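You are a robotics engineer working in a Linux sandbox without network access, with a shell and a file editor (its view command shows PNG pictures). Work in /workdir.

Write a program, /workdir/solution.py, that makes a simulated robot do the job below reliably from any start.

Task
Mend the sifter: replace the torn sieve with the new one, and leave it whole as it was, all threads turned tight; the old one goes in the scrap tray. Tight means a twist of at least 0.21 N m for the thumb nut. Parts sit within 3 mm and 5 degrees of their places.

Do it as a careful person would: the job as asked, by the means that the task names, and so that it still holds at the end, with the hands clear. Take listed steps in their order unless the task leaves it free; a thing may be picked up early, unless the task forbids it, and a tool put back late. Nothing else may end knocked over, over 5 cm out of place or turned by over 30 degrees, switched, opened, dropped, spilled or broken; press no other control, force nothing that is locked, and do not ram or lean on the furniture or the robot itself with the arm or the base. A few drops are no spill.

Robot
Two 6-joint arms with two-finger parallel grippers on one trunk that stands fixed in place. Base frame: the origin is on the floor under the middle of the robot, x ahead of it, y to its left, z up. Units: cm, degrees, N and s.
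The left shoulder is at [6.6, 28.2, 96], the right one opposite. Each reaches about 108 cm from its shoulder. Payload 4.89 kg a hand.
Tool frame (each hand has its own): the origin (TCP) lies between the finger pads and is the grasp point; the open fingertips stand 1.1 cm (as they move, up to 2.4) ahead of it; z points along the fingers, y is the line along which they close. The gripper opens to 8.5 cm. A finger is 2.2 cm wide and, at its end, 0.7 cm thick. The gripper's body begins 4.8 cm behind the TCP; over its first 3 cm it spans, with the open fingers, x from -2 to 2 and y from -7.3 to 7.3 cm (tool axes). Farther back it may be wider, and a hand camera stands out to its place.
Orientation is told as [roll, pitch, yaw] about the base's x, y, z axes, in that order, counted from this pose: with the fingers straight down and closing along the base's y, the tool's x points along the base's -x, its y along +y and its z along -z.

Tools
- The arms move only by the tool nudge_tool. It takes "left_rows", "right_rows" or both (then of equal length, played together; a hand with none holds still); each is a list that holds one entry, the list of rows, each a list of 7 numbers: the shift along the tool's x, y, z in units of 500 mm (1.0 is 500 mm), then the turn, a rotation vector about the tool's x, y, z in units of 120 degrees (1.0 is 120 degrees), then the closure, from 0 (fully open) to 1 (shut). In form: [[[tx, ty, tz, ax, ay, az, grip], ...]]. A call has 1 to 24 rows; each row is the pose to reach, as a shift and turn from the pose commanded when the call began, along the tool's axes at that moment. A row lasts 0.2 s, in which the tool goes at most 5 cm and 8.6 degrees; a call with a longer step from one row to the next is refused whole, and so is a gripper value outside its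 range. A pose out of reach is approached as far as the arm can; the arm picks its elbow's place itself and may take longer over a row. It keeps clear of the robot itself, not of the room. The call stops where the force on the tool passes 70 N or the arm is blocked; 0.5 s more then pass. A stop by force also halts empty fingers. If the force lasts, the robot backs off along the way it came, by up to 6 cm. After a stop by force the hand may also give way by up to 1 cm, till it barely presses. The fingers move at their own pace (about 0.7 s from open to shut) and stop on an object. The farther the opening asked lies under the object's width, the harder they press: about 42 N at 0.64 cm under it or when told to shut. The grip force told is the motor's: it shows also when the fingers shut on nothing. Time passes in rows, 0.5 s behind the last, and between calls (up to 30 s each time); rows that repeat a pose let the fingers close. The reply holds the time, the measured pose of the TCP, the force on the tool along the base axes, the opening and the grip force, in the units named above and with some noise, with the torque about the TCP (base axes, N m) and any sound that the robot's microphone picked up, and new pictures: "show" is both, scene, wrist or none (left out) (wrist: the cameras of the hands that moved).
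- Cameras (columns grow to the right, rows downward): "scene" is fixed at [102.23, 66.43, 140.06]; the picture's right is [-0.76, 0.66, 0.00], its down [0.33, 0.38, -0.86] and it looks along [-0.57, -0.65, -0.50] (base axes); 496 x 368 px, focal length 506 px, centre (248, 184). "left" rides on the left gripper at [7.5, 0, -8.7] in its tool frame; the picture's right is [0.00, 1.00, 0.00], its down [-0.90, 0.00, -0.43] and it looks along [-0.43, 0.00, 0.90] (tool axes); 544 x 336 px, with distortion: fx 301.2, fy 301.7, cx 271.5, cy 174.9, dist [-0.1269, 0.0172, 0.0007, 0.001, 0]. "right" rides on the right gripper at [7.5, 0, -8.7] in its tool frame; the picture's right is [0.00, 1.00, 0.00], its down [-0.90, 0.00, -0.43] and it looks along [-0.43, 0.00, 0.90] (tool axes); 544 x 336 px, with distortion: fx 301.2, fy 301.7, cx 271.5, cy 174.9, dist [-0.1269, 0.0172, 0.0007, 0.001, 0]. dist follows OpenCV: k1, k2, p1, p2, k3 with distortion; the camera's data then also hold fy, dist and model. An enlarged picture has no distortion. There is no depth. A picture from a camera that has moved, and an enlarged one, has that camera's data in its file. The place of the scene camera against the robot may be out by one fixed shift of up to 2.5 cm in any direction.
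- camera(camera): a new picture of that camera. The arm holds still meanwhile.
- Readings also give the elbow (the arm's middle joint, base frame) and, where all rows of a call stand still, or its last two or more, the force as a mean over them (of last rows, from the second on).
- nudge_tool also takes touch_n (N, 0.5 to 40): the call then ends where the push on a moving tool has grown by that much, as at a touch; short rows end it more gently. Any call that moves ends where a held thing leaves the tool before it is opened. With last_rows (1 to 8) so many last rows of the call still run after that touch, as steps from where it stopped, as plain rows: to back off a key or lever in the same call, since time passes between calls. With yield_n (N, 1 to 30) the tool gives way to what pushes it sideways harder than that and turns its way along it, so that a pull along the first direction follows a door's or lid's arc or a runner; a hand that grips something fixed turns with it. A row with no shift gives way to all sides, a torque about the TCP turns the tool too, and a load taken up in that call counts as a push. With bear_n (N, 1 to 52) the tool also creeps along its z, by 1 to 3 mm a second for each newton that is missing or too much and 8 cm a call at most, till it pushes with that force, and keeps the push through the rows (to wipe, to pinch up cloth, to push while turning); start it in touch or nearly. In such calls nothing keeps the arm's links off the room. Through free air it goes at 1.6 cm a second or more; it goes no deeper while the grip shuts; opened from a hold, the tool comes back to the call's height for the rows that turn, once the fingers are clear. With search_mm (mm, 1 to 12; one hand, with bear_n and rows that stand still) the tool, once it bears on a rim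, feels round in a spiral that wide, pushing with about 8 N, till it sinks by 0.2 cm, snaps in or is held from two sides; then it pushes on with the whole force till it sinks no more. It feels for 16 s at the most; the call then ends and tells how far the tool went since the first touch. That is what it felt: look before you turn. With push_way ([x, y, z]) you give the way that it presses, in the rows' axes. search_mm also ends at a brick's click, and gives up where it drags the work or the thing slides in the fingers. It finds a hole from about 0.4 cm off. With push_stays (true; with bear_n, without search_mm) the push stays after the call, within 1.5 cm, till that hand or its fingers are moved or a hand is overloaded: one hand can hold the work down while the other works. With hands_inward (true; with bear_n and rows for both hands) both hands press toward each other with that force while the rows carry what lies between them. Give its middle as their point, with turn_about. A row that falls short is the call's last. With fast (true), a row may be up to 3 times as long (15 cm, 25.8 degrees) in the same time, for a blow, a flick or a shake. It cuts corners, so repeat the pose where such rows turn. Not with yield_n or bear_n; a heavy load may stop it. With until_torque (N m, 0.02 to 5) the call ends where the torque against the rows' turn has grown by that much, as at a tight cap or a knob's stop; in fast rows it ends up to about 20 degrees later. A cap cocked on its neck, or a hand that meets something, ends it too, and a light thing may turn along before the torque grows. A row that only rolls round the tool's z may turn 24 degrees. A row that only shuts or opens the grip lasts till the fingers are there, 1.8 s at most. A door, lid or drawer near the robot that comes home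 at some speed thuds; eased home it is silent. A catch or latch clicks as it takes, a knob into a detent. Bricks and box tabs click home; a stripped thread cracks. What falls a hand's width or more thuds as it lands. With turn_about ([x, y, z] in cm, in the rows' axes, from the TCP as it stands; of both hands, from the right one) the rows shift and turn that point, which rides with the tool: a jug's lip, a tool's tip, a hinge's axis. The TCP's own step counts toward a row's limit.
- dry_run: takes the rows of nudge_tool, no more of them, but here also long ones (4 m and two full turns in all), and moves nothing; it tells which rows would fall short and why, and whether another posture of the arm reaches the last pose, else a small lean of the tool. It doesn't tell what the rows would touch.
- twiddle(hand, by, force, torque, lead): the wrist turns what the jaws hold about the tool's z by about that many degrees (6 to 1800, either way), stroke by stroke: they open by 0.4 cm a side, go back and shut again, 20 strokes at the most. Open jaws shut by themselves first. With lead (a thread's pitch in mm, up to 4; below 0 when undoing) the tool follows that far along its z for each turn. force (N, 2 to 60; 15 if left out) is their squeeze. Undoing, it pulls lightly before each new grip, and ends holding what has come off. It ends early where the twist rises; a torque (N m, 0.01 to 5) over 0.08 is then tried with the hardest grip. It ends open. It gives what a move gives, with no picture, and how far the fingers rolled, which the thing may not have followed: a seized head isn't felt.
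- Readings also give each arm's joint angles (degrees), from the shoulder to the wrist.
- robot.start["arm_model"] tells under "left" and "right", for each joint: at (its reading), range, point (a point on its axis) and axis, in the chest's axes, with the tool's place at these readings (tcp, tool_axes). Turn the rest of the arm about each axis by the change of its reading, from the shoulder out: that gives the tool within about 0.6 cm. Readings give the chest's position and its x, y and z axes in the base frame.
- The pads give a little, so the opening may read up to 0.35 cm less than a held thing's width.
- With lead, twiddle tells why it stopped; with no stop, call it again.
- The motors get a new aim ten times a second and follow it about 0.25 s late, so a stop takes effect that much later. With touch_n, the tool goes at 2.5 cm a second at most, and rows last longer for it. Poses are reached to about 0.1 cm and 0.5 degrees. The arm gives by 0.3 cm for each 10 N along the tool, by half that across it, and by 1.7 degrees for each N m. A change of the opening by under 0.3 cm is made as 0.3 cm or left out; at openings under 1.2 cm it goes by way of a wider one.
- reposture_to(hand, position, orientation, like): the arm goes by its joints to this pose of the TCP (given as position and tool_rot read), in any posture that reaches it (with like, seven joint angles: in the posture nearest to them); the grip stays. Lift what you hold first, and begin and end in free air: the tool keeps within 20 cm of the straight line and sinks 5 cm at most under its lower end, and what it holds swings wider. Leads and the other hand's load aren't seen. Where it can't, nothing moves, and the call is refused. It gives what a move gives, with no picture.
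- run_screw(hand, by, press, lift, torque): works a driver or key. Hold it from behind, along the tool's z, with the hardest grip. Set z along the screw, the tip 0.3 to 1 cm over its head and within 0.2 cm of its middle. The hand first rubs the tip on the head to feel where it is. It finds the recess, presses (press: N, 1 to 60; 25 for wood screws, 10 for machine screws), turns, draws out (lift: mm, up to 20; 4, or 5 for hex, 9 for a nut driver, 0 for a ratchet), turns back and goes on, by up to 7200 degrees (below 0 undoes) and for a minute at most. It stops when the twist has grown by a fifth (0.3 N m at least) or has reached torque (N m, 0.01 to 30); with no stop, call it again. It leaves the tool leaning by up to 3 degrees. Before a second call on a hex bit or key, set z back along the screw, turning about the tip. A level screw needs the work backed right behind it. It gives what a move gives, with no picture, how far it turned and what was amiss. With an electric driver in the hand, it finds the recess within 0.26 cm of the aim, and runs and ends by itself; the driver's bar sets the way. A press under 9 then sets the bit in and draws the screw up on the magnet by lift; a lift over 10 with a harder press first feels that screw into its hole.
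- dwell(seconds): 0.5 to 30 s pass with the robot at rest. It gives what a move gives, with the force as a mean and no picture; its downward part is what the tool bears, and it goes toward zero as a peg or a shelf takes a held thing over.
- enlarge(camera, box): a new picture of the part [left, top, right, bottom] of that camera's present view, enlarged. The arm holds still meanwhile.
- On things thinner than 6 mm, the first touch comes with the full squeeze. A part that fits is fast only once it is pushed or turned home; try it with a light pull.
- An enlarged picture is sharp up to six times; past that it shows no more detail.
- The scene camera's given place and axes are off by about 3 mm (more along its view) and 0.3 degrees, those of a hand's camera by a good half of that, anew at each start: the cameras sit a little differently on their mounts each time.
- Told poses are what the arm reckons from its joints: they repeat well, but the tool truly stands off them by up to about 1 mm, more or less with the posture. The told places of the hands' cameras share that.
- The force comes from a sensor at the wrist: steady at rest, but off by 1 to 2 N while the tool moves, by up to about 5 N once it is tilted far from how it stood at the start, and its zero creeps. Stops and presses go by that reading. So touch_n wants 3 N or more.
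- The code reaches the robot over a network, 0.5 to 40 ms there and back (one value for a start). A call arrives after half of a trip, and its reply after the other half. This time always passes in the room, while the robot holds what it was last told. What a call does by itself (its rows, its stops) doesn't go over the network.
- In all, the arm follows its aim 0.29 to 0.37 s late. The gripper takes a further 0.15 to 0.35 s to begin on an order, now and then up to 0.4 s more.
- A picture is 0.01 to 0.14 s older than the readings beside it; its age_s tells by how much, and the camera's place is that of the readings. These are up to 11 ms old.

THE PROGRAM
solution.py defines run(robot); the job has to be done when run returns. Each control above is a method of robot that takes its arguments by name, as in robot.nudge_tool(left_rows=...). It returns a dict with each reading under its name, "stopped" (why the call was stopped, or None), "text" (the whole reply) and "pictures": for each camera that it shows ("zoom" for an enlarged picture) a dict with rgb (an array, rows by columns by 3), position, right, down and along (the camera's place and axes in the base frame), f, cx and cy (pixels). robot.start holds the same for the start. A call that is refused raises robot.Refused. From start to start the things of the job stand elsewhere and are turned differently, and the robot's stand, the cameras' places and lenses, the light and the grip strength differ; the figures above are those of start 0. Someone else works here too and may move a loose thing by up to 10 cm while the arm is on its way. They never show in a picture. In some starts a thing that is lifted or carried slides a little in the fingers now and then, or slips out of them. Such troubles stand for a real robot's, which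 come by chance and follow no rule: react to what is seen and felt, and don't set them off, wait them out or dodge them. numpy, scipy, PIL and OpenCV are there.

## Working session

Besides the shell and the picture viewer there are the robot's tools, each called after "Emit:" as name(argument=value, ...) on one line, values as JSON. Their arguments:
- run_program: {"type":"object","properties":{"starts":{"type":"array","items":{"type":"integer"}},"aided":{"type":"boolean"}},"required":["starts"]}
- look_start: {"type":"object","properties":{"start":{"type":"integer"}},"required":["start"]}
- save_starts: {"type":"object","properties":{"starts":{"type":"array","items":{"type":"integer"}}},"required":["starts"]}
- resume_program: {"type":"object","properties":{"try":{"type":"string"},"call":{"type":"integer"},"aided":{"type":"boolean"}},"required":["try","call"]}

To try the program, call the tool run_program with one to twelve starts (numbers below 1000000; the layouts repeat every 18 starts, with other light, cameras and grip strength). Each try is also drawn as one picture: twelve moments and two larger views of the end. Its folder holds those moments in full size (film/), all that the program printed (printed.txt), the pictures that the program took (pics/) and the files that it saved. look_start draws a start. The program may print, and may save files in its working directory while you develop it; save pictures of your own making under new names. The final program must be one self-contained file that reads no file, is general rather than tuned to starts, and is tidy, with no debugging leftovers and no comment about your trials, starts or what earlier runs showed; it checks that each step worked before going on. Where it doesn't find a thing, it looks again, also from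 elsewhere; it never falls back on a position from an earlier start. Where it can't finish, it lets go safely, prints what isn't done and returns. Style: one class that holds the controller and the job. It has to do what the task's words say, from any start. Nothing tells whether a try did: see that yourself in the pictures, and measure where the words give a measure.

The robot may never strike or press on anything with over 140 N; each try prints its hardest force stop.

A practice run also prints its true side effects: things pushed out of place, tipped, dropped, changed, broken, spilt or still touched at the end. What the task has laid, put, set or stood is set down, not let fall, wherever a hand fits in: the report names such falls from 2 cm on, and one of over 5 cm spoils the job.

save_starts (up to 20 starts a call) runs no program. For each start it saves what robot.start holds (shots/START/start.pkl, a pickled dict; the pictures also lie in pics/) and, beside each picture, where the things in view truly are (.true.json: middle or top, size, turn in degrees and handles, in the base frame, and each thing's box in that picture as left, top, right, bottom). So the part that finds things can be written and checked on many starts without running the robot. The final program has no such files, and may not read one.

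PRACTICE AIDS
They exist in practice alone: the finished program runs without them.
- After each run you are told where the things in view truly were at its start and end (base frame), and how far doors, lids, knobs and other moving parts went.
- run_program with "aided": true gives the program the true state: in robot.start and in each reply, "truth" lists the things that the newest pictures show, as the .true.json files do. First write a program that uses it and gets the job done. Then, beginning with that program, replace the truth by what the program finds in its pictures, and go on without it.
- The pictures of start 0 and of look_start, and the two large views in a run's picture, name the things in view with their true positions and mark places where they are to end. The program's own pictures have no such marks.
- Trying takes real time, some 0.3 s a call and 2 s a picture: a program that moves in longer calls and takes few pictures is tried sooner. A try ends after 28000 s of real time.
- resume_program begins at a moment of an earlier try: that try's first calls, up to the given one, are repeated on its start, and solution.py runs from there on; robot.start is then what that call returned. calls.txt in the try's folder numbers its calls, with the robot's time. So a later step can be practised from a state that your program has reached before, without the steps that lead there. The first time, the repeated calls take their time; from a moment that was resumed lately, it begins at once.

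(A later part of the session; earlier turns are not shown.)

```bash
cd /workdir && cat src/3_handling.py src/4_finding.py
```

```text
    # ---- Picking up and setting down

    def _fetch(self, part, places, choices, relay=True):
        """Pick a part up so that it can be set down at one of the places."""
        for _ in range(5):
            if self.held is part:
                return
            plan = self._plan(part, places, choices)
            if plan is None and relay:
                self._reserve(part, self.arms)
                self._park(part)
            elif plan is None:
                self._block(part)
                raise InterruptedError(f"no grip suits the {part.name} and its spot")
            else:
                arm, grip, part.pose = plan
                self._use(arm)
                if self._reach_for(part, grip):
                    self._close_on(part, part.shape.squeeze)
                    self._take(part, grip)
                    self._gauge(resting=part.mounted or math.isclose(
                        part.pose[2, 3], TABLE + part.shape.height))
                    self._lift()
        if self.held is not part:
            raise InterruptedError(f"the {part.name} is not where it was seen")

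    def _take(self, part, grip):
        self.held, self.grip, self.bias = part, grip, np.eye(4)

    def _tip_over(self, nut):
        """Turn a nut that does not lie upright by a quarter turn, and set it down so."""
        before = nut.shape
        after = nut.lies[[lie is before for lie in nut.lies].index(True) - 1]
        quarter = after.lie @ inv(before.lie)
        self._reserve(nut, [self._nearest_arm(nut)])
        spot = self._at_height(nut.spot, TABLE + after.height)
        places = [spot @ self._pose(yaw=yaw) @ quarter for yaw in range(0, 360, 20)]
        self._fetch(nut, places, [(arm, self._make_grip(before, lean, yaw)) for arm in self.arms
                                  for lean, yaw in ((55, 0), (35, 180))])
        nut.shape, self.grip, self.bias = after, quarter @ self.grip, np.eye(4)
        self._park(nut)

    def _reach_for(self, part, grip):
        """Bring the open fingers round a part. False if it turns out to be elsewhere."""
        if self.arm.correction is None:
            self._calibrate(part)
        self._travel(self._hover(part.pose @ grip), part.shape.opening)
        expected = part.pose
        self._sight(part, from_here=True)
        if self._apart(part.pose, expected) > 1.0 or self._apart(self._hand(), expected @ grip) > 1:
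            return False
        if self._lower(part.pose @ grip) > 0.25:
            self._release()
            raise InterruptedError(f"the fingers do not get round the {part.name}")
        return True

    def _close_on(self, part, opening):
        self._set_opening(opening)
        if not self._grips(part):
            self._release()
            raise InterruptedError(f"the fingers have missed the {part.name}")

    def _grips(self, part):
        width, nominal = self._reading("grip_width"), part.shape.width
        return self._reading("grip_force") > 5 and max(0.15, nominal - 0.5) < width < nominal + 0.6

    def _lift(self):
        """Draw the held part straight up, and leave it if it sticks."""
        part, start = self.held, self._hand()
        clear = self._at_height(start, min(start[2, 3] + 3.0, self._hover(start)[2, 3]))
        if self._follow([clear], 1.0, hold=0, touch_n=12):
            self._follow([start])
            self._release()
            raise InterruptedError(f"the {part.name} sticks")
        part.mounted = False
        self._travel(self._hover(self._hand()))

    def _set_down(self, place, lead_in=0.0):
        """Lower the held part on to a place until it bears. Returns how far above it stays."""
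        self._travel(self._hover(place @ self.grip))
        self._gauge()
        goal = place @ self.grip
        if self._ease(self.arm, goal, self.held) == -math.inf:
            raise InterruptedError(f"the {self.held.name} lies too askew in the fingers")
        self._travel(self._hover(goal))
        if self._lower(goal, lead_in + 0.8, 1.2) > 0.2 and lead_in:
            self._follow([self._pose(z=-0.5) @ goal], 0.1, hold=0, touch_n=7)
        self._gauge()
        rim = self._ring(self.held.shape.radius + max(self.held.shape.centres))[0]
        return self._apply(self._hand() @ inv(self.grip), rim)[:, 2].max() - place[2, 3]

    def _lower(self, goal, slow=0.4, beyond=0.0):
        """Go straight down to a pose or past it, but only until something is felt."""
        for z, step, force in ((slow, 2.0, 6), (-beyond, 0.12, 4)):
            above = self._at_height(goal, self._hand()[2, 3])
            if self._follow([above, self._pose(z=z) @ goal], step, hold=0, touch_n=force):
                break
        return self._hand()[2, 3] - goal[2, 3]

    def _release(self):
        """Open the fingers a little and rise clear."""
        part, self.held = self.held, None
        if part:
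            part.pose = self._resting(self._hand() @ inv(self.grip))
        self._set_opening(min(FULL_OPENING, self._reading("grip_width") + 1.3))
        self._travel(self._hover(self._hand()))

    def _resting(self, pose):
        return self._with_yaw(pose, self._values(pose)[5])

    # ---- Finding things

    def _sweep(self):
        """Wide pictures from high over the working arm's side of the table."""
        for x, y, z in ((40, 40, 120), (62, 50, 118), (76, 30, 114), (58, 22, 120),
                        (44, 8, 120), (66, 0, 114)):
            self._travel(self._pose(x, y * self.arm.side, z), FULL_OPENING)
            yield self._picture()

    def _sight(self, thing, from_here=False):
        """Bring a thing's pose up to date."""
        seen = self._observe(thing.shape, thing.pose) if from_here else None
        if seen is None:
            seen = self._inspect(thing.shape, thing.pose)
        tolerance = 1.0 if self.arm.correction is None else 0.35
        if thing.mounted and (seen is None or self._apart(seen, thing.pose) > tolerance):
            self._sight_stand()
            seen = self._inspect(thing.shape, thing.pose)
        if seen is None:
            thing.lost = not thing.mounted
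            raise InterruptedError(f"the {thing.name} is not where it was")
        thing.pose = seen

    def _confirm(self, part, place, tolerance):
        """Check that a part lies where it was set down."""
        seen = self._observe(part.shape, place)
        if seen is None or self._apart(seen, place) > tolerance:
            seen = self._inspect(part.shape, place)
        part.pose, part.lost = place if seen is None else seen, seen is None
        if seen is None or self._apart(seen, place) > tolerance:
            raise InterruptedError(f"the {part.name} is not seen in its place")

    def _search(self, thing):
        """Find a thing that was dropped or moved: round where it last was, then anywhere."""
        near = self._at_height(self._resting(thing.pose), TABLE + thing.shape.height)
        tried = []

        def views():
            for height, turn in ((28, 0), (36, 120), (36, 120)):
                self._take_stance(thing.shape, near, height, turn)
                yield self._picture()
            for arm in sorted(self.arms, key=lambda arm: arm is not self.arm):
                if arm is self.arm or not self.held:
                    self._use(arm)
                    yield from self._sweep()

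        for view in views():
            for pose in self._glimpses(view, thing):
                if all(math.dist(pose[:3, 3], other[:3, 3]) > 2.0 for other in tried):
                    if self._examine(thing, pose):
                        return
                    tried.append(pose)
        raise RuntimeError(f"the {thing.name} is nowhere to be seen")

    def _glimpses(self, view, thing):
        """Where a picture may show a thing that lies on the table or on the sifter."""
        reach = min(0.7 * (view.pose[2, 3] - TABLE), 35)
        floors = [(self._centre_of(view, TABLE), reach)]
        top = next(other for other in self.things if other.mounted and other.seat[0, 3] == 0)
        floors += [(self._at_height(self.stand, top.seat[2, 3] - depth), 10)
                   for depth in ((0.7, 3.5) if top is self.bar else (0.7,))]
        for shape in thing.lies:
            fits = [fit for floor, reach in floors for fit in
                    self._detect(view, shape, self._pose(z=shape.height) @ floor, reach, True)]
            yield from (pose for pose, _ in sorted(fits, key=lambda fit: -fit[1])
                        if not self._is_another(thing, pose))

    def _is_another(self, thing, pose):
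        return any(math.dist(other.pose[:3, 3], pose[:3, 3]) < 2.0 for other in self.things
                   if all(other is not skipped for skipped in (thing, self.held, self.tray)))

    def _examine(self, thing, near):
        """Look closely at what may be a lost thing, and if it is, note how it lies."""
        floor = near[2, 3] - thing.shape.height
        floor = TABLE if floor < TABLE + 2.5 else floor
        for turn in (0, 120):
            self._take_stance(thing.shape, near, turn=turn)
            view = self._picture(self._apply(near, self._hull(thing.shape, 2.0)))
            fits = [(support + 0.1 * (shape is self.shapes["upturned nut"]), shape, pose)
                    for shape in thing.lies for pose, support in self._detect(
                        view, shape, self._at_height(self._resting(near), floor + shape.height),
                        2.0, True)
                    if support >= BEYOND_DOUBT and not self._is_another(thing, pose)]
            if fits:
                _, thing.shape, thing.pose = max(fits, key=lambda fit: fit[0])
                thing.lost = False
                return True
        return False

    def _rod_mark(self, nut):
        """What shows at the top of a nut's rod, and its pose."""
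        if nut.mounted:
            return nut.shape, nut.pose
        shape = self.shapes["rod in bar" if self.bar.mounted else "bare rod"]
        return shape, self._at_height(self.stand @ nut.seat, ROD_TOP)

    def _sight_stand(self):
        """Bring the stand's pose up to date from its two rods."""
        for turn in (0, 120, 120, 120):
            ends = [self._inspect(*self._rod_mark(nut)) for nut in self.nuts]
            stand = self._pair(*([] if end is None else [(end, 1)] for end in ends))
            if stand is not None:
                return self._set_stand(stand)
            top = next(part for part in self.things if part.mounted and part.seat[0, 3] == 0)
            self._take_stance(top.shape, top.pose, 16, turn)
            view = self._picture()
            for middle, _ in self._detect(view, top.shape, self.stand @ top.seat, 14)[:1]:
                stand = self._pair(*(
                    [fit for fit in self._detect(view, shape, self._at_height(middle, end[2, 3]), 9)
                     if abs(self._apart(fit[0], middle) - ROD_OFFSET) < 0.6]
                    for shape, end in map(self._rod_mark, self.nuts)))
                self._set_stand(self._at_height(middle, 0) if stand is None else stand)
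        raise InterruptedError("the rods of the stand are not in sight")

    def _pair(self, firsts, seconds):
        """The stand's pose from the best two sightings that lie as far apart as its rods."""
        axis = (1, 0) if self.stand is None else self.stand[:2, 0]
        pairs = [(p + q, a[:2, 3], b[:2, 3]) for a, p in firsts for b, q in seconds
                 if abs(self._apart(a, b) - 2 * ROD_OFFSET) < 0.6 and (b - a)[:2, 3] @ axis >= 0]
        if not pairs:
            return None
        _, a, b = max(pairs, key=lambda pair: pair[0])
        return self._pose(*(a + b) / 2, yaw=math.degrees(math.atan2(*(b - a)[::-1])))

    def _set_stand(self, stand):
        self.stand = stand
        for thing in self.things:
            if thing.mounted:
                z = (thing.seat if thing.pose is None else thing.pose)[2, 3]
                thing.pose = self._at_height(stand @ thing.seat, z)

    def _inspect(self, shape, near, reach=1.5):
        """The pose of a thing close to where it is expected, from one of two sides; or None."""
        for turn in (0, 90):
            self._take_stance(shape, near, turn=turn)
            if (seen := self._observe(shape, near, reach)) is not None:
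                return seen
        return None

    def _observe(self, shape, near, reach=1.5):
        """The pose of a thing close to where it is expected, from where the hand is; or None."""
        view = self._picture(self._apply(near, self._hull(shape, reach)))
        seen = self._detect(view, shape, near, reach)
        return seen[0][0] if seen and seen[0][1] >= CLEARLY_SEEN else None

    def _gauge(self, resting=False):
        """Measure how the held part lies in the fingers.

        While it still rests, its height and tilt are known. What the picture is out by then is
        taken off all later measurements.
        """
        part, hand = self.held, self._hand()
        expected = hand @ inv(self.grip) @ inv(self.bias)
        view = self._picture(self._apply(expected, self._hull(part.shape, 0.6)), hide_held=False)
        freedom = (0.3, 0.1, 0.3, 1.5, 3.0, 1.0)
        pose, support = self._fit(view, part.shape, expected, freedom)
        if support < BEYOND_DOUBT + 0.04:
            slides = itertools.product((0, -0.5, 0.5), (0, -0.6, 0.6), (0, -8, 8))
            starts = [expected @ self._pose(x=x, z=z, pitch=pitch) for x, z, pitch in slides]
            pose, support = self._best_fit(view, part.shape, starts, freedom)
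        if support < CLEARLY_SEEN:
            return
        if resting:
            error = self._values(inv(part.pose) @ self._along_ray(view, pose, part.pose[2, 3]))
            self.bias = inv(pose) @ part.pose @ self._pose(*error[:3], yaw=error[5])
        self.grip = inv(pose @ self.bias) @ hand

    def _calibrate(self, thing):
        """Find how the camera sits on its mount, from views of one thing from all round."""
        arm = self.arm
        self._travel(self._hover(self._hand()), FULL_OPENING)
        self._sight(thing)
        toward = (arm.base - thing.pose[:3, 3]) * (1, 1, 0)
        heading = self._posture(arm, thing.pose).heading
        cameras, pixels = [], []
        for back, height, turn in ((3.5, 6, 150), (8, 12, 110), (3.5, 6, 50),
                                   (3.5, 6, -50), (8, 12, -110), (3.5, 6, -150)):
            position = thing.pose[:3, 3] + back * toward / norm(toward) + (0, 0, height)
            self._travel(self._within_reach(self._pose(*position, yaw=heading + turn)))
            view = self._picture(self._apply(thing.pose, self._hull(thing.shape, 1.0)))
            for pose, _ in self._detect(view, thing.shape, thing.pose, 1.0)[:1]:
                cameras.append(view)
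                pixels.append(self._project(view, pose[:3, 3]))
        if len(cameras) < 4:
            raise InterruptedError(f"the {thing.name} shows in too few pictures")

        def errors(unknown):
            point = thing.pose[:3, 3] + (*unknown[6:], 0)
            misses = [unknown[:6] / (0.2, 0.2, 0.5, 0.2, 0.2, 0.2)]
            for camera, pixel in zip(cameras, pixels):
                moved = SimpleNamespace(**{**vars(camera),
                                           "pose": camera.pose @ self._pose(*unknown[:6])})
                misses.append((self._project(moved, point) - pixel)
                              / self._scale(camera, thing.pose) / 0.015)
            return np.concatenate(misses)

        result = least_squares(errors, np.zeros(8), loss="soft_l1", f_scale=2.0)
        if np.abs(result.fun).max() > 10:
            raise InterruptedError(f"the views of the {thing.name} disagree")
        arm.correction = self._pose(*result.x[:6])

    def _map_table(self, views):
        """For each cell of the table's plane, the distance to the nearest that is not bare wood."""
        cells, wood, seen = self._cells(), 0, 0
        stand = np.concatenate([self._apply(self._at_height(self.stand, z), self._ring(9.5)[0]
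                                            * (1, 0.6, 1)) for z in (TABLE, NUT_TOP)])
        for view in views:
            self._mask(view, stand)
            pixels = self._project(view, cells)
            wood += self._sample(self._coloured(view, WOOD), pixels)
            seen += self._sample(view.free, pixels)
        bare = np.uint8((wood > 0.45 * seen) & (seen > 0.5))
        bare = cv2.morphologyEx(bare, cv2.MORPH_CLOSE, np.ones((3, 3), np.uint8))
        self.table_room = cv2.distanceTransform(bare, cv2.DIST_L2, 5) - 0.5

    @staticmethod
    def _cells():
        x, y = (corner + np.arange(size) for corner, size in zip(MAP_CORNER, MAP_SIZE))
        return np.stack(np.meshgrid(x, y, [TABLE]), axis=-1)[:, :, 0]
```

```bash
cd /workdir && cat src/5_planning.py src/6_motion.py
```

```text
    # ---- Planning

    def _choices(self, part, steepest=35):
        """The arms and grips that may be used on a part: upright, or leaning for more reach."""
        leans = [lean for lean in (0, 8, -8, 16, -16, 25, -25, 35, -35) if abs(lean) <= steepest]
        return [(arm, self._make_grip(part.shape, lean, yaw, way)) for lean in leans
                for arm in self.arms for yaw in (0, 180)
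                for way in ((1, -1) if part.shape.pinch[0] else (1,))]

    def _make_grip(self, shape, lean=0, yaw=0, way=1):
        """A grip that leans about the closing line and keeps the fingertips off the table."""
        side, depth = shape.pinch
        angle = math.radians(abs(lean))
        lowest = (FINGERTIP - PINCH) * math.cos(angle) + FINGER_WIDTH / 2 * math.sin(angle)
        depth = max(depth, lowest + 0.1 - shape.height)
        return self._pose(y=way * side, z=depth, pitch=lean) @ self._pose(z=PINCH, yaw=yaw)

    def _turns(self, part, pose):
        """The poses that are the same for a part as the given one."""
        step = part.shape.period or 20
        return [pose @ self._pose(yaw=yaw) for yaw in range(0, 360, step)]

    def _plan(self, part, places, choices):
        """The easiest arm, grip and reading of the part's pose for a move to one of the places."""
        sources = [part.pose] if part.mounted else self._turns(part, part.pose)
        best, plan = -math.inf, None
        for arm, grip in choices:
            lean = math.degrees(math.acos(min(1, grip[2, 2])))
            cost = lean / 3 + 3 * (arm is not self.arm)
            if 10 - cost > best and not (part.mounted and lean > 10):
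                end, _ = self._easiest(arm, part, grip, places)
                start, source = self._easiest(arm, part, grip, sources, 1.5)
                if start + end - cost > best:
                    best, plan = start + end - cost, (arm, grip, source)
        return plan

    def _easiest(self, arm, part, grip, poses, bonus=0.0):
        """Score and pose of the easiest of a part's poses; the first one gets a bonus."""
        twist = self._posture(self.arm, self._hand()).twist
        scores = [self._ease(arm, pose @ grip, part) - bonus * (index > 0)
                  - abs(self._posture(arm, pose @ grip).twist - twist) / 300
                  for index, pose in enumerate(poses)]
        return max(scores), poses[int(np.argmax(scores))]

    def _plan_turning(self, nut):
        """The arm, grip and range of yaws that give the longest strokes on a nut's rod."""
        plans = []
        for arm, lean in itertools.product(self.arms, (0, 8, -8)):
            grip = self._make_grip(nut.lies[0], lean)
            seat = self.stand @ nut.seat
            yaws = self._posture(arm, seat).heading + np.arange(-160, 161, 10)
            usable = [self._ease(arm, self._with_yaw(seat, yaw) @ grip, nut) > -math.inf
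                      for yaw in yaws]
            for good, run in itertools.groupby(zip(usable, yaws), key=lambda pair: pair[0]):
                run = [yaw for _, yaw in run]
                if good and run[-1] - run[0] >= 80:
                    merit = run[-1] - run[0] - 10 * abs(lean) + (arm is self._nearest_arm(self.lid))
                    plans.append(SimpleNamespace(arm=arm, grip=grip, low=run[0], high=run[-1],
                                                 span=run[-1] - run[0], trim=np.zeros(3),
                                                 merit=merit))
        if not plans:
            raise RuntimeError(f"the {nut.name} is out of reach")
        return max(plans, key=lambda plan: plan.merit)

    def _nearest_arm(self, thing):
        """The first arm, unless only the other one has the thing within easy reach."""
        where = (self.stand if thing.mounted or thing.pose is None else thing.pose)[:2, 3]
        return min(self.arms, key=lambda arm: max(EASY_REACH, math.dist(arm.base[:2], where)))

    def _reserve(self, part, arms):
        """Choose a spot of bare table for a part, near the stand and in reach of the arms."""
        cells = self._cells()[..., :2]
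        room = self.table_room
        taken = [self._columns(other, pose) for other in self.things if other is not part
                 for pose in (other.pose, other.spot) if pose is not None]
        for x, y, radius, _ in np.concatenate([self._stand_columns(), *taken]):
            room = np.minimum(room, norm(cells - (x, y), axis=-1) - radius)
        distance = norm(cells - self.stand[:2, 3], axis=-1)
        cost = distance - 1.2 * np.minimum(self.table_room - part.shape.radius, 12)
        for arm in arms:
            cost += 10 * np.maximum(norm(cells - arm.base[:2], axis=-1) - EASY_REACH, 0)
        best, part.spot = -math.inf, None
        for yaw in range(0, part.shape.period or 1, 15):
            axis = self._pose(yaw=yaw)[:2, 0]
            margin = np.min([self._sample(room, cells - MAP_CORNER + x * axis)
                             for x in part.shape.centres], axis=0) - part.shape.radius
            merit = np.where((distance > 18) & (margin > 2), 4 * np.minimum(margin, 4) - cost,
                             -math.inf)
            if merit.max() > best:
                best, cell = merit.max(), cells.reshape(-1, 2)[merit.argmax()]
                part.spot = self._pose(*cell, TABLE + part.shape.height, yaw=yaw)
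        if part.spot is None:
            raise RuntimeError(f"there is no room on the table for the {part.name}")

    def _block(self, part):
        """Give up a part's spot for good."""
        away = norm(self._cells()[..., :2] - part.spot[:2, 3], axis=-1)
        self.table_room, part.spot = np.minimum(self.table_room, away), None

    def _take_stance(self, shape, pose, height=5.0, turn=0):
        """Go where the camera sees a thing past the fingers and whatever they hold."""
        _, _, _, roll, pitch, yaw = self._values(self._hand())
        camera = self._camera(self.arm.lens, self.arm.mount, np.eye(4))
        points = self._apply(pose, self._hull(shape, 0.3))
        twist = self._posture(self.arm, self._hand()).twist
        best, stance = -math.inf, None
        for change, x, y in itertools.product(range(-180, 180, 30), (-4, 0, 6, 14),
                                              (0, -4, 4, -8, 8, -13, 13)):
            hand = self._pose(*pose[:3, 3], yaw=yaw + turn + change) @ self._pose(
                -x, -y, height, roll, pitch)
            cost = abs(change) / 60 + math.hypot(x + 2, y) / 8
            if 10 - cost > best:
                hand = self._hover(hand)
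                posture = self._posture(self.arm, hand)
                shown = self._sample(camera.free, self._project(camera, self._apply(
                    inv(hand), points))).mean()
                merit = 10 * shown - cost - abs(posture.twist - twist) / 300
                if posture.spare > 0.5 and abs(posture.twist) < WRIST_RANGE and merit > best:
                    best, stance = merit, hand
        if stance is None:
            raise InterruptedError("there is nowhere to look from")
        self._travel(stance)

    def _within_reach(self, pose, spare=1.0):
        """A safe pose at or above the given one, drawn toward the arm as far as need be."""
        toward = (self.arm.base - pose[:3, 3]) * (1, 1, 0)
        while self._posture(self.arm, self._hover(pose)).spare < spare:
            pose = self._pose(*0.3 * toward / norm(toward)) @ pose
        return self._hover(pose)

    def _ease(self, arm, pose, part):
        """How comfortably a hand works on a part at a pose, up to 5; minus infinity if it can't."""
        posture = self._posture(arm, pose)
        if posture.spare < 0.3 or abs(posture.twist) > WRIST_RANGE:
            return -math.inf
        spare = self._posture(arm, self._hover(pose, arm=arm, part=part)).spare
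        columns = [self._columns(other, other.pose) for other in self.things
                   if other is not part and other is not self.tray and other.pose is not None
                   and (other.seat is None or not other.mounted or not self._covers(other, part))]
        gap, dip = self._gaps(self._spheres(posture, pose, part.shape.opening),
                              np.concatenate([self._stand_columns(), *columns]))
        clearance = np.min(gap[dip > 0], initial=2.5)
        return -math.inf if spare < 0.3 or clearance < 0.4 else min(spare, 2.5) + clearance

    @staticmethod
    def _covers(other, part):
        """Whether a thing has to come off before a part of the sifter can be handled."""
        return other.seat[2, 3] > part.seat[2, 3]

    def _hover(self, pose, arm=None, part=None):
        """The given pose, raised as far as the hand and its load need to move sideways."""
        spheres = self._spheres(self._posture(arm or self.arm, pose), pose, 4.0)
        part = part or self.held
        if part:
            shape = part.shape
            bottom = self._make_grip(shape)[2, 3] + shape.height
            extent = shape.radius + shape.pinch[0] + max(shape.centres)
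            spheres = np.r_[spheres, [(*pose[:2, 3], pose[2, 3] - bottom + extent, extent)]]
        columns = [(0, 0, math.inf, TABLE + 4.0)]
        if self.stand is not None:
            columns.append((*self.stand[:2, 3], ROD_OFFSET + 1.5, NUT_TOP))
        gap, dip = self._gaps(spheres, np.array(columns))
        return self._pose(z=max(0.0, (dip + 1.0 - 3 * np.maximum(gap - 2.0, 0)).max())) @ pose

    @staticmethod
    def _gaps(spheres, columns):
        """For each sphere and upright column, their level gap and how far the top overlaps."""
        gap = norm(spheres[:, None, :2] - columns[:, :2], axis=-1) - spheres[:, 3:] - columns[:, 2]
        return gap, columns[:, 3] - spheres[:, 2:3] + spheres[:, 3:]

    def _spheres(self, posture, pose, opening):
        """The hand, its camera and the forearm as rows of x, y, z and radius."""
        spheres = [(-7.5, 0, 10, 3.0), (0, 0, 11, 4.6), (0, 0, 17, 4.6), (0, 0, HAND_LENGTH, 4.5)]
        for side in (-1, 1):
            spheres += [(0, side * (opening / 2 + 0.2), 1.1 - FINGERTIP, 1.1),
                        (0, side * (opening / 2 + 1.5), 2.5, 1.8), (0, side * 4.5, 6.5, 2.5)]
        spheres = np.array(spheres)
        return np.r_[np.c_[self._apply(pose, spheres[:, :3]), spheres[:, 3]],
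                     np.c_[posture.links, np.full(len(posture.links), 4.5)]]

    def _columns(self, thing, pose):
        """A thing as rows of x, y, radius and top."""
        centres = self._apply(pose, [(x, 0, 0) for x in thing.shape.centres])
        return np.insert(centres, 2, thing.shape.radius, axis=1)

    def _stand_columns(self):
        columns = np.array([(side * x, 0, radius, top) for side in (-1, 1) for x, radius, top
                            in ((4.0, 8.9, TABLE + 1.8), (ROD_OFFSET, 0.8, ROD_TOP - 0.8))])
        columns[:, :2] = self._apply(self.stand, columns[:, :3] * (1, 1, 0))[:, :2]
        return columns

    @staticmethod
    def _posture(arm, pose):
        """Spare reach, heading, wrist twist and points along the forearm for a hand's pose."""
        up = pose[:3, 2]
        wrist = pose[:3, 3] + HAND_LENGTH * up - arm.base
        heading = math.atan2(wrist[1], wrist[0]) + arm.side * math.asin(
            min(1, ARM_OFFSET / math.hypot(*wrist[:2])))
        across = np.array([-math.sin(heading), math.cos(heading), 0])
        forward = np.cross(across, up)
        bend = wrist - WRIST_LINK * forward / norm(forward)
        end = bend + arm.side * ARM_OFFSET * across
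        length = norm(end)
        along = min(UPPER_ARM, (UPPER_ARM ** 2 - FOREARM ** 2 + length ** 2) / (2 * length))
        rise = math.sqrt(UPPER_ARM ** 2 - along ** 2)
        elbow = (end * along + np.cross(end, across) * rise) / length
        return SimpleNamespace(
            spare=UPPER_ARM + FOREARM - length, heading=math.degrees(heading),
            twist=math.degrees(math.atan2(-forward @ pose[:3, 1], forward @ pose[:3, 0])),
            links=arm.base + np.r_[np.linspace(bend, end, 3), np.linspace(end, elbow, 7)[1:]])

    # ---- Motion

    def _use(self, arm):
        if arm is not self.arm:
            self._travel(self.arm.home)
            self.arm = arm

    def _travel(self, goal, opening=None):
        """Go to a pose over everything on the way, turning the way that the wrist allows."""
        hand = self._hand()
        start, end = self._values(hand), self._values(goal)
        first, last = self._posture(self.arm, hand), self._posture(self.arm, goal)
        turn = last.twist - first.twist + last.heading - first.heading
        end[5] = start[5] + turn + self._wrap(end[5] - start[5] - turn)
        step = 3.0 if self.held else 4.5
        count = math.ceil(max(norm((end - start)[:3]) / step, norm((end - start)[3:]) / 7.5, 1))
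        path = [self._within_reach(self._pose(*values), 0.15)
                for values in np.linspace(start, end, count + 1)]
        if path[0][2, 3] > start[2] + 1.0:
            self._follow(path[:1], step, hold=0)
        if opening and not self.held:
            self.arm.opening = opening
        if stopped := self._follow([*path[1:], goal], step, hold=2):
            raise InterruptedError(stopped)

    def _follow(self, path, step=4.0, hold=1, **options):
        """Go straight from the measured pose through the given ones. Returns why it stopped."""
        hand, poses = self._hand(), []
        for start, end in itertools.pairwise([hand, *path]):
            shift = (end - start)[:3, 3]
            turn = Rotation.from_matrix(start[:3, :3].T @ end[:3, :3]).as_rotvec()
            count = math.ceil(max(norm(shift) / step, math.degrees(norm(turn)) / 8) - 0.02)
            for share in np.linspace(0, 1, max(count, 1) + 1)[1:]:
                pose = self._pose(*shift * share) @ start
                pose[:3, :3] = start[:3, :3] @ Rotation.from_rotvec(turn * share).as_matrix()
                poses.append(inv(hand) @ pose)
        return self._play(poses + poses[-1:] * hold, **options)

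    def _set_opening(self, opening):
        self.arm.opening = opening
        self._play([np.eye(4)] * 2)

    def _play(self, poses, **options):
        """Move through poses given in the hand's own frame. Returns why it stopped, if it did."""
        origin, closure = np.eye(4), 1 - self.arm.opening / FULL_OPENING
        for first in range(0, len(poses), 24):
            rows, turn = [], np.zeros(3)
            for pose in poses[first:first + 24]:
                local = TOOL_AXES @ inv(origin) @ pose @ TOOL_AXES
                last, turn = turn, Rotation.from_matrix(local[:3, :3]).as_rotvec(degrees=True)
                if norm(turn - last) > 180:
                    turn *= 1 - 360 / norm(turn)
                rows.append(np.r_[local[:3, 3] / 50, turn / 120, closure].round(7).tolist())
            origin = pose
            self.state = self.robot.nudge_tool(**{f"{self.arm.name}_rows": [rows]}, **options)
            if self.held and not self._grips(self.held):
                part, self.held = self.held, None
                part.pose, part.mounted, part.lost = self._hand(), False, True
                raise InterruptedError(f"the {part.name} has slipped out of the fingers")
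            if self.state["stopped"]:
                break
        return self.state["stopped"]

    def _reading(self, name):
        return self.state[f"{self.arm.name}_{name}"]

    def _hand(self):
        return self._pose(*self._reading("position"), *self._reading("tool_rot"))
```

```bash
cd /workdir && cat src/7_vision.py src/8_geom.py; cat dev/trace.py; cat dev/rep.py; cat dev/ed.py; cat lg.sh
```

```text
    # ---- Pictures

    def _picture(self, points=None, hide_held=True):
        """A picture from the working hand's camera, enlarged round the given points if it pays."""
        arm, hand = self.arm, self._hand()
        camera = self._camera(arm.lens, hand @ arm.mount, hand)
        size = np.array(camera.free.shape[::-1])
        pixels = np.array([(0, 0), size]) if points is None else self._project(camera, points)
        low, high = (pixels.min(0) - 6).clip(0, size - 40), (pixels.max(0) + 6).clip(40, size)
        if all(high - low < 0.75 * size):
            box = np.r_[low, np.maximum(high, low + 40)].astype(int).tolist()
            picture = self.robot.enlarge(camera=arm.name, box=box)["pictures"]["zoom"]
        else:
            picture = self.robot.camera(camera=arm.name)["pictures"][arm.name]
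        view = self._camera(picture, self._camera_pose(picture), hand, hide_held)
        rgb = picture["rgb"].astype(np.float32) / 255
        view.image = rgb / rgb.mean()
        view.hsv = cv2.cvtColor(cv2.GaussianBlur(rgb, (0, 0), 1.2), cv2.COLOR_RGB2HSV)
        view.hsv[..., 0] = self._wrap(view.hsv[..., 0])
        return view

    @staticmethod
    def _camera_pose(picture):
        pose = np.eye(4)
        pose[:3] = np.c_[picture["right"], picture["down"], picture["along"], picture["position"]]
        return pose

    def _camera(self, lens, told, hand, hide_held=True):
        """A calibrated camera, with a mask of what the fingers and their load leave free."""
        view = SimpleNamespace(
            pose=told if self.arm.correction is None else told @ self.arm.correction,
            focal=np.array([lens["f"], lens.get("fy", lens["f"])]),
            centre=np.array([lens["cx"], lens["cy"]]), dist=lens.get("dist", np.zeros(5)),
            free=np.ones(lens["rgb"].shape[:2], np.uint8))
        inner = self._reading("grip_width") / 2
        tip = FINGERTIP - (inner / 3.9) ** 3
        for side in (-1, 1):
            for half, ys, zs in ((1.15, (inner - 0.05, inner + 1.0), (-tip, 2.0)),
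                                 (1.3, (inner + 0.3, inner + 2.0), (0.8, 3.0)),
                                 (1.5, (inner + 0.8, 7.5), (3.0, 5.0))):
                box = [(x, side * y, z) for x in (-half, half) for y in ys for z in zs]
                self._mask(view, self._apply(hand, box))
        if self.held and hide_held:
            self._mask(view, self._apply(hand @ inv(self.grip), self._hull(self.held.shape, 0.2)))
        return view

    def _centre_of(self, view, z):
        """The place at a height that the middle of a picture shows."""
        return self._along_ray(view, self._pose(*view.pose[:3, 3] + view.pose[:3, 2]), z)

    def _along_ray(self, view, pose, z):
        """A pose moved along the line of sight to a height."""
        ray = pose[:3, 3] - view.pose[:3, 3]
        return self._pose(*ray * (z - pose[2, 3]) / ray[2]) @ pose

    def _mask(self, view, points):
        outline = cv2.convexHull(np.int32(self._project(view, points).clip(-9999, 9999)))
        cv2.fillConvexPoly(view.free, outline, 0)

    @staticmethod
    def _project(view, points):
        local = (points - view.pose[:3, 3]) @ view.pose[:3, :3]
        depth = np.maximum(local[..., 2], 0.5)
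        x, y = local[..., 0] / depth, local[..., 1] / depth
        k1, k2, p1, p2, k3 = view.dist
        r2 = x * x + y * y
        radial = 1 + r2 * (k1 + r2 * (k2 + r2 * k3))
        return view.centre + view.focal * np.stack(
            [x * radial + 2 * p1 * x * y + p2 * (r2 + 2 * x * x),
             y * radial + 2 * p2 * x * y + p1 * (r2 + 2 * y * y)], axis=-1)

    @staticmethod
    def _sample(image, pixels):
        """Values of an image at the given pixels, and zero outside it."""
        grid = np.float32(pixels).clip(-9, 9999).reshape(-1, 2)
        padded = np.resize(grid, (len(grid) // 1024 + 1, 1024, 2))
        values = cv2.remap(np.float32(image), padded, None, cv2.INTER_LINEAR)
        return values.reshape(-1, *image.shape[2:])[:len(grid)].reshape(
            pixels.shape[:-1] + image.shape[2:])

    @staticmethod
    def _coloured(view, colour):
        return (cv2.inRange(view.hsv, *np.float32(colour)) > 0) & (view.free > 0)

    @staticmethod
    def _scale(view, pose):
        """Pixels to a centimetre at a place."""
        return view.focal[0] / math.dist(view.pose[:3, 3], pose[:3, 3])

    @staticmethod
    def _gradients(view, blur):
        """The colour gradients to the right and downward, scaled to the height of a step."""
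        image = cv2.GaussianBlur(view.image, (0, 0), blur)
        return [cv2.Sobel(image, -1, *order, scale=blur * 0.31) for order in ((1, 0), (0, 1))]

    def _edge_strength(self, gradients, pixels, normals, length=0.0):
        """Squared contrast across the given normals, and in all directions together.

        Taking the mean over a length of each edge leaves out fine patterns like a sieve's mesh.
        """
        along = normals[..., ::-1] * (1, -1)
        stretch = np.array([pixels + t * along for t in np.linspace(-0.5, 0.5, 7 if length else 1)
                            * length])
        gx, gy = (self._sample(gradient, stretch).mean(0) for gradient in gradients)
        across = gx * normals[..., :1] + gy * normals[..., 1:]
        return (across ** 2).mean(-1), (gx ** 2 + gy ** 2).mean(-1)

    def _outline(self, view, shape, poses):
        """Pixels, normals and visibility of a shape's edge points at one pose or at many."""
        points = self._apply(poses, shape.edges[0])
        tangents, facing = (part @ poses[..., :3, :3].swapaxes(-1, -2) for part in shape.edges[1:])
        pixels = self._project(view, points)
        along = self._project(view, points + 0.01 * tangents) - pixels
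        normals = along[..., ::-1] * (1, -1) / (norm(along, axis=-1)[..., None] + 1e-9)
        shown = (facing * (view.pose[:3, 3] - points)).sum(-1) >= 0
        return pixels, normals, shown & (self._sample(view.free, pixels) > 0.99)

    def _fit(self, view, shape, start, freedom, slack=None):
        """Pull a shape onto a picture's edges.

        freedom gives the expected error of start along and about its own axes (zero holds it).
        Returns the pose and the share of the outline that the picture bears out.
        """
        scale, free = self._scale(view, start), np.flatnonzero(freedom)
        gradients = self._gradients(view, max(0.8, 0.02 * scale))
        noise, prior = max(0.6, 0.02 * scale), np.diag(np.take(freedom, free) ** -2.0)
        change, probe = np.zeros(6), np.diag([0.01] * 3 + [0.1] * 3)
        for shrink in (1.0, 1.0, 0.7, 0.5, 0.35, 0.25, 0.25):
            reach = max(2.5, (slack or 2 * shape.step) * scale * shrink)
            pose = start @ self._pose(*change)
            pixels, normals, shown = self._outline(view, shape, pose)
            offsets = np.arange(-math.ceil(reach) - 1, math.ceil(reach) + 2)
            across, total = self._edge_strength(
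                gradients, pixels[:, None] + offsets[:, None] * normals[:, None], normals[:, None],
                2 * shape.step * scale)
            height = np.sqrt(across)
            before, middle, after = height[:, :-2], height[:, 1:-1], height[:, 2:]
            peaks = (middle > before) & (middle >= after) & (across > 0.7 * total)[:, 1:-1]
            merit = peaks * np.minimum(middle, 0.4) * np.exp(-(offsets[1:-1] / reach) ** 2)
            best = np.arange(len(pixels)), merit.argmax(1)
            bend = np.minimum(before - 2 * middle + after, -1e-9)[best]
            error = offsets[1:-1][best[1]] + ((before - after)[best] / (2 * bend)).clip(-1, 1)
            strength = middle[best] * peaks[best] * shown
            weight = strength ** 2 / (strength ** 2 + 0.01) / (1 + (2.5 * error / reach) ** 2)
            weight *= 20 / len(pixels) / noise ** 2
            nudged = np.array([start @ self._pose(*(change + probe[k])) for k in free])
            moved = self._project(view, self._apply(nudged, shape.edges[0])) - pixels
            slope = (moved * normals).sum(-1) / probe[free, free][:, None]
            change[free] += np.linalg.solve((slope * weight) @ slope.T + prior,
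                                            (slope * weight) @ error - prior @ change[free])
        borne_out = (strength > 0.04) & (np.abs(error) < max(1.2, 0.07 * scale))
        return start @ self._pose(*change), borne_out.sum() / max(shown.sum(), 0.5 * len(shown))

    def _detect(self, view, shape, near, reach, askew=False):
        """Things of a shape within reach of a pose, the clearest first.

        They are taken to have its height and tilt, unless they may lie askew.
        """
        found = []
        for start, step in self._candidates(view, shape, near, reach, 180 if askew else 6 * reach):
            z, turn = start[2, 3], 5.0 if shape.period else 0
            starts = [self._along_ray(view, start, z + error)
                      for error in ((0, -0.6, 0.6) if self.arm.correction is None else (0,))]
            pose, support = self._best_fit(view, shape, starts, (1, 1, 0.3, 0, 0, turn), 2 * step)
            found.append((self._along_ray(view, pose, z), support))
            if askew:
                starts = [self._along_ray(view, start, z + error) @ self._pose(0, 0, 0, *tilt)
                          for error in (0, 1.5) for tilt in TILTS]
                fit = self._best_fit(view, shape, starts, (1, 1, 1.5, 10, 10, turn), 3 * step)
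                if fit[1] > support + (0.0 if abs(fit[0][2, 3] - z) > 0.5 else 0.1):
                    found[-1] = fit
        return sorted((fit for fit in found if fit[1] >= GLIMPSED), key=lambda fit: -fit[1])

    def _best_fit(self, view, shape, starts, freedom, slack=None):
        """The best fit from several starts, of which the first is the likeliest."""
        fits = [self._fit(view, shape, start, freedom, slack) for start in starts]
        return max(fits, key=lambda fit: fit[1] + 0.04 * (fit is fits[0]))

    def _candidates(self, view, shape, near, reach, swivel):
        """The poses on a grid round a pose that suit a picture best, and the grid's step."""
        x, y, z = near[:3, 3]
        step = max(shape.step, 1.2 / self._scale(view, near), reach / 130)
        line = np.arange(-reach, reach + step, step)
        shifts = np.stack(np.meshgrid(x + line, y + line, [z]), axis=-1).reshape(-1, 3)
        colour = self._sample(self._coloured(view, shape.colour),
                              self._project(view, shifts[:, None] + shape.probes)).mean(1)
        shifts = shifts[colour > 0.6]
        turn_step = 30 // (shape.radius + max(shape.centres))
        turns = min(shape.period / 2, swivel) // turn_step
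        gradients = self._gradients(view, max(0.8, 0.6 * step * self._scale(view, near)))
        scores, best = np.full(len(shifts), -1.0), np.zeros((len(shifts), 4, 4))
        for turn in np.arange(-turns, turns + 1) * turn_step:
            for first in range(0, len(shifts), 4000):
                batch = slice(first, first + 4000)
                poses = np.tile(near @ self._pose(yaw=turn), (len(shifts[batch]), 1, 1))
                poses[:, :3, 3] = shifts[batch]
                pixels, normals, shown = self._outline(view, shape, poses)
                across, total = self._edge_strength(gradients, pixels, normals)
                score = ((2 * across - total) / (total + 0.02) * shown).mean(1)
                better = score > scores[batch]
                best[batch][better], scores[batch][better] = poses[better], score[better]
        for _ in range(6):
            if scores.max(initial=0) < 0.1:
                break
            pose = best[scores.argmax()]
            yield pose, step
            scores[norm(shifts - pose[:3, 3], axis=1) < 0.5 * shape.radius + step] = -1

    # ---- Geometry

    @staticmethod
    def _pose(x=0.0, y=0.0, z=0.0, roll=0.0, pitch=0.0, yaw=0.0):
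        pose = np.eye(4)
        pose[:3, :3] = Rotation.from_euler("xyz", (roll, pitch, yaw), degrees=True).as_matrix()
        pose[:3, 3] = x, y, z
        return pose

    @staticmethod
    def _values(pose):
        """The six numbers that _pose takes."""
        return np.r_[pose[:3, 3], Rotation.from_matrix(pose[:3, :3]).as_euler("xyz", degrees=True)]

    @staticmethod
    def _apply(pose, points):
        return np.asarray(points) @ pose[..., :3, :3].swapaxes(-1, -2) + pose[..., None, :3, 3]

    @staticmethod
    def _apart(first, second):
        """Level distance between two poses."""
        return math.dist(first[:2, 3], second[:2, 3])

    @staticmethod
    def _wrap(angle):
        return (angle + 180.0) % 360.0 - 180.0

    @staticmethod
    def _at_height(pose, z):
        pose = pose.copy()
        pose[2, 3] = z
        return pose

    def _with_yaw(self, pose, yaw):
        """An upright pose at the same place."""
        return self._pose(*pose[:3, 3], yaw=yaw)

    @staticmethod
    def _ring(radius, z=0.0, count=36, x=0.0, facing=0):
        """Points, tangents and the side from which each shows (outward 1, inward -1, any 0)."""
        angle = np.linspace(0, 2 * np.pi, count, endpoint=False) + 0.1
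        out = np.c_[np.cos(angle), np.sin(angle), np.zeros(count)]
        return np.array([out * radius + (x, 0, z), np.cross((0, 0, 1), out), out * facing])

    @staticmethod
    def _rectangle(half_x, half_y, corner, spacing):
        """The straight parts of a level rectangle, laid out as in _ring."""
        rows = []
        for along, length, width in (((1, 0, 0), half_x, half_y), ((0, 1, 0), half_y, half_x)):
            along, across = np.array(along), np.cross((0, 0, 1), along)
            for t in np.linspace(corner - length, length - corner, round(2 * length / spacing)):
                rows += [(along * t + across * side, along, (0, 0, 0)) for side in (-width, width)]
        return np.array(rows).swapaxes(0, 1)

    def _make_shapes(self):
        """What each kind of thing looks like, the room that it takes and how it is gripped."""
        ring, rectangle = self._ring, self._rectangle

        def shape(edges, probes, colour, step, radius, height, period=0, centres=(0.0,), **more):
            return SimpleNamespace(
                edges=np.concatenate(edges, axis=1), probes=probes[0], colour=colour, step=step,
                radius=radius, height=height, period=period, centres=centres, **more)

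        def nut(edges, probes, height, depth, period=0, **lie):
            return shape(edges, probes, GREY, 0.12, 1.5, height, period, pinch=(0.0, depth),
                         width=2.95, squeeze=2.6, opening=4.6, lie=self._pose(**lie))

        rim = [ring(5.02, 0, 48), ring(4.76, 0, 48), ring(4.68, -3.15, 48, facing=-1)]
        wall = dict(pinch=(4.85, -1.25), width=0.4, squeeze=0.0, opening=2.5)
        tip = [ring(0.275, 0, 24), ring(0.4, -0.125, 24, facing=-1)]
        holes = [ring(0.48, 0, 24, x) for x in (-ROD_OFFSET, ROD_OFFSET)]
        arcs = [ring(radius, z, facing=1) @ self._pose(pitch=-90)[:3, :3]
                for radius, z in ((1.49, 0.2), (1.49, -0.9), (0.9, -1.4))]
        ends = [np.array([[(x, y, 0)], [(1, 0, 0)], [(0, 0, 0)]]) for y in (-1.49, 1.49)
                for x in np.linspace(-0.75, 0.05, 6)]
        for edge in arcs + ends:
            edge[0] -= (0, 0, 1.49)
        return {
            "nut": nut([ring(1.49), ring(0.415, 0, 24), ring(1.47, -1.1, 24, facing=1)],
                       ring(0.95, 0, 8), 1.6, -0.6),
            "nut on edge": nut(arcs + ends, ring(0.4, -0.1, 8, -0.35), 2.98, -1.49, 360,
                               x=0.2, z=-1.49, pitch=90),
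            "upturned nut": nut([ring(1.49, -0.5), ring(0.9), ring(0.42, -0.1, 24),
                                 ring(1.47, -1.6, 24, facing=1)],
                                ring(0.95, -0.3, 8), 1.6, -0.75, z=-1.6, pitch=180),
            "bar": shape([rectangle(9.5, 1.3, 0.3, 0.8), *holes], ring(0.6, 0, 6), PALE, 0.25,
                         2.0, 1.4, 180, (-8.0, -4.0, 0.0, 4.0, 8.0),
                         pinch=(0.0, -0.5), width=2.65, squeeze=2.15, opening=4.6),
            "lid": shape([ring(1.47, -0.05), ring(4.98, -2.15, 48)], ring(0.8, 0, 8), GREY, 0.2,
                         5.05, 3.0, pinch=(0.0, -0.8), width=3.0, squeeze=2.5, opening=4.8),
            "sieve": shape(rim, ring(1.5, -3.0, 8), GREY, 0.2, 5.0, 3.9, **wall),
            "torn sieve": shape(rim, ring(2.5, -3.0, 8), DULL, 0.2, 5.0, 3.9, **wall),
            "tray": shape([rectangle(7.5, 7.5, 1.5, 1.0)], ring(3.5, -2.6, 8), RED, 0.4,
                          9.5, 3.0, 90),
            "bare rod": shape([*tip, ring(0.76, -2.3, 24)], ring(0.1, 0, 3), GREY, 0.06, 0.8, 2.3),
            "rod in bar": shape([*tip, ring(0.5, -0.9, 24, facing=1)], ring(0.1, 0, 3), GREY,
                                0.06, 0.8, 0.9),
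        }

    def _hull(self, shape, margin):
        """Points round the top and the bottom of a shape, in its own frame."""
        return np.concatenate([self._ring(shape.radius + margin, z, 12, x)[0]
                               for x in shape.centres for z in (0.0, -shape.height)])


def run(robot):
    SifterMender(robot).run()


# ======== dev tracer ========
import pickle as _pk, time as _tm, traceback as _tb
import builtins as _bi
def print(*a):
    with open('log.txt', 'a') as f: _bi.print(*a, file=f)
    if not str(a[0]).startswith((' ', 'Done')): _bi.print(*a)
_N = [0]; _D = [0]; _TR = {}
def _f(m, a):
    if isinstance(a, np.ndarray) and a.shape == (4, 4):
        v = m._values(a); return '<%.2f %.2f %.2f|%.1f %.1f %.1f>' % tuple(v)
    if isinstance(a, SimpleNamespace):
        if hasattr(a, 'name'): return a.name
        if hasattr(a, 'edges'): return [k for k, v in m.shapes.items() if v is a][0]
        if hasattr(a, 'low'): return '%s[%.0f,%.0f]' % (a.arm.name, a.low, a.high)
        return 'view%s' % getattr(a, 'n', '')
    if isinstance(a, (list, tuple)): return '(' + ','.join(_f(m, b) for b in a[:3]) + ')'
    if isinstance(a, (float, np.floating)): return '%.2f' % a
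    return str(a)[:70]
def _wrapm(name, extra=None):
    old = getattr(SifterMender, name)
    def new(m, *a, **k):
        r = old(m, *a, **k)
        print('  %6.1f c%d %s(%s) -> %s %s' % (m.state['time'], m.robot.calls, name[1:], ' '.join(_f(m, b) for b in a), _f(m, r), extra(m) if extra else ''))
        return r
    setattr(SifterMender, name, new)
def _st(m):
    return '%s F%s T%s w%.2f/%.0f' % (_f(m, m._hand()), m._reading('contact_force'), m._reading('ft_torque')[2], m._reading('grip_width'), m._reading('grip_force'))
for _n in ('_close_on', '_turn', '_lower', '_set_down', '_lift', '_is_caught', '_regrip'): _wrapm(_n, _st)
_wrapm('_detect'); _wrapm('_release', _st); _wrapm('_confirm'); _wrapm('_set_stand'); _wrapm('_tip_over')
_wrapm('_reserve', lambda m: [_f(m, t.spot) for t in m.things if t.spot is not None][-9:] if 0 else '')
_wrapm('_calibrate', lambda m: np.round(m._values(m.arm.correction), 3))
_og = SifterMender._gauge
def _gauge(m, resting=False):
    g = m.grip; fits = []; of = m._fit
    m._fit = lambda *a, **k: (fits.append(of(*a, **k)), fits[-1])[1]
    _og(m, resting); del m._fit
    print('  %6.1f GAUGE %s %s q%.2f/%.2f w%.2f v%d %s' % (m.state['time'], m.held.name, _f(m, g @ inv(m.grip)), fits[0][1], max(f[1] for f in fits), m._reading('grip_width'), _N[0] - 1, 'bias' + _f(m, m.bias) if resting else ''))
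SifterMender._gauge = _gauge
_op = SifterMender._picture
def _picture(m, points=None, hide_held=True):
    v = _op(m, points, hide_held); v.n = _N[0]; _N[0] += 1
    _pk.dump(dict(pic=m.robot.pic, pose=v.pose, free=v.free, hand=m._hand(), arm=m.arm.name, cal=m.arm.correction is not None, held=m.held and m.held.name, grip=m.grip, width=m._reading('grip_width'), truth=m.robot.truth), open('v%03d.pkl' % v.n, 'wb'))
    return v
SifterMender._picture = _picture
_od = SifterMender._detect
def _detect(m, view, shape, near, reach, askew=False):
    r = _od(m, view, shape, near, reach, askew)
    _TR.setdefault('det', []).append((view.n, _f(m, shape), near, reach, r)); _pk.dump(_TR, open('trace.pkl', 'wb'))
    return r
SifterMender._detect = _detect
_oa = SifterMender._attempt
def _attempt(m, title, *a):
    d = {k: v for k, v in vars(m).items() if k != 'robot'}
    _pk.dump(d, open('ck%d.pkl' % m.robot.calls, 'wb')); print('  CK', m.robot.calls, title)
    return _oa(m, title, *a)
SifterMender._attempt = _attempt
def _restore(robot, path):
    m = SifterMender.__new__(SifterMender); d = _pk.load(open(path, 'rb')); vars(m).update(d)
    m.robot = _R(robot); m.robot.calls = int(path.split('ck')[-1][:-4]); m.state = {**m.state, **robot.start}
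    old, m.shapes = m.shapes, m._make_shapes()
    m.bias = np.eye(4)
    for t in m.things:
        k = [k for k, v in old.items() if v is t.shape][0]; t.shape = m.shapes[k]; t.lost = False
        t.lies = [m.shapes[n] for n in (NUT_LIES if 'nut' in k else [k])]
    return m
def _tru(m, *names):
    return ' '.join('%s(%s y%d t%d)' % (x['name'].split()[0][:5], ' '.join(map(str, x['centre'])), x['yaw'], x['tilt']) for x in _TR['truth'][-1][2] if 'centre' in x and any(n in x['name'] for n in names))
class _R:
    def __init__(s, r): s.r = r; s.start = r.start; s.Refused = r.Refused; s.calls = 0; s.truth = None
    def __getattr__(s, n):
        def call(**k):
            o = getattr(s.r, n)(**k); s.calls += 1
            if o.get('pictures'): s.pic = list(o['pictures'].values())[0]; s.truth = o.get('truth')
            if o.get('truth'): _TR.setdefault('truth', []).append((s.calls, {k: v for k, v in o.items() if k.endswith(('_position', '_tool_rot', 'contact_force', 'ft_torque', 'grip_width')) or k == 'time'}, o['truth']))
            odd = [l for l in o['text'].split('\n') if not l.startswith(('right_', 'left_', 'chest', 'time', 'left joints', 'right joints')) and 'as was asked' not in l and 'amount asked' not in l]
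            if odd and n == 'nudge_tool': print('      c%d NOTE' % s.calls, [l[:200] for l in odd])
            return o
        return call
_os = SifterMender._search
def _search(m, t):
    k = {'cla': 'clamp', 'lid': 'sieve lid', 'tor': 'torn', 'upp': 'red', 'new': 'new', 'scr': 'tray'}.get(t.name[:3], 'nut'); t0 = _tm.time(); n0 = _N[0]
    try: _os(m, t)
    finally: print('  FOUND' if not t.lost else '  NOTFOUND', t.name, _f(m, t.shape), _f(m, t.pose), 'views %d-%d' % (n0, _N[0] - 1), '%.0fs' % (_tm.time() - t0), _tru(m, k) if 'truth' in _TR else '')
SifterMender._search = _search
def run(robot):
    m = SifterMender(_R(robot))
    try: m.run()
    except Exception: print(_tb.format_exc())
    _TR.update(room=m.table_room); _pk.dump(_TR, open('trace.pkl', 'wb'))
"""short report on runs: messages, weak detections, odd gauges, moved things"""
import sys,re,pickle,glob,os,numpy as np
for pat in sys.argv[1:]:
  for d in sorted(glob.glob(f'/workdir/runs/{pat}*')):
    L=open(d+'/log.txt').read().split('\n'); out=[]
    for l in L:
        l2=l.strip().replace('0.0 0.0 ','')
        if l.startswith(('Trying','Giving','Trace','While')) or 'NOTE' in l or 'FOUND' in l or 'DROP' in l or 'tip_over' in l: out.append(l2[:200])
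        elif 'GAUGE' in l:
            v=[float(x) for x in re.findall(r'-?\d+\.\d+',l.split('<')[1])]
            if max(map(abs,v[:3]))>.28 or max(map(abs,v[3:6]))>1.8 or v[7]<.76: out.append(l2)
        elif ' detect(' in l and not re.search(r' (35|16|14|9|True)\) ->',l):
            q=re.findall(r'>,([\d.]+)\)',l)
            if not q or float(q[0])<.74: out.append(l2[:130])
        elif ' set_down(' in l:
            g=float(re.search(r'-> (-?[\d.]+)',l).group(1))
            if abs(g)>.22: out.append(l2[:130])
        elif 'calibrate(' in l: out.append(l2.split('-> None')[1])
    tw=re.findall(r'twist of ([\d.]+)','\n'.join(L)); print('==',os.path.basename(d),'done',sum(l.startswith('Done') for l in L),'twist',tw)
    for o in out[:int(os.environ.get('N',25))]: print('  ',o)
    T=pickle.load(open(d+'/trace.pkl','rb')).get('truth',[]); last={}
    for c,t,tr in T:
        for x in tr:
            if 'centre' in x and x['name'] not in ('thumb nut','banana leaf'):
                p=np.array(x['centre']); n=x['name']
                if n in last and abs(p[2]-last[n][0][2])<.15 and abs(x['foot_top_z'][0]-76)<.12 and np.hypot(*(p-last[n][0])[:2])>1.2: print('   MOVED',n,last[n],p,c,x['yaw'])
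                last[n]=(p,c,x['yaw'])
import glob
def rep(old,new,count=1):
    hits=[(p,open(p).read()) for p in sorted(glob.glob('/workdir/src/*.py'))]
    hits=[(p,s) for p,s in hits if old in s]
    n=sum(s.count(old) for p,s in hits)
    assert n and (count==0 or n==count),(n,old)
    for p,s in hits: open(p,'w').write(s.replace(old,new))
def method(name,new):
    """replace a whole method (with its decorator)"""
    import re
    for p in sorted(glob.glob('/workdir/src/*.py')):
        s=open(p).read()
        m=re.search(r'(    @staticmethod\n)?    def '+name+r'\(.*?(?=\n    @staticmethod\n|\n    def |\n\ndef |\Z)',s,re.S)
        if m:
            tail=s[m.end():]
            new=new.strip('\n')
            body=(new+'\n'+('\n' if not tail else '')) if new else ''
            open(p,'w').write(s[:m.start()]+body+(tail if new else tail[1:])); return
    raise KeyError(name)
#!/bin/sh
# lg.sh run [from-pattern]  : compact log
awk -v p="${2:-.}" '$0~p{f=1} f' runs/$1/log.txt | grep -v " turn(.*False\|regrip\|is_caught.*True\|close_on.*nut\|set_down\|reserve\| 35) ->\|release" | sed 's/0\.0 0\.0 //g; s/ -> None//; s/ thumb//' | cut -c1-170
```

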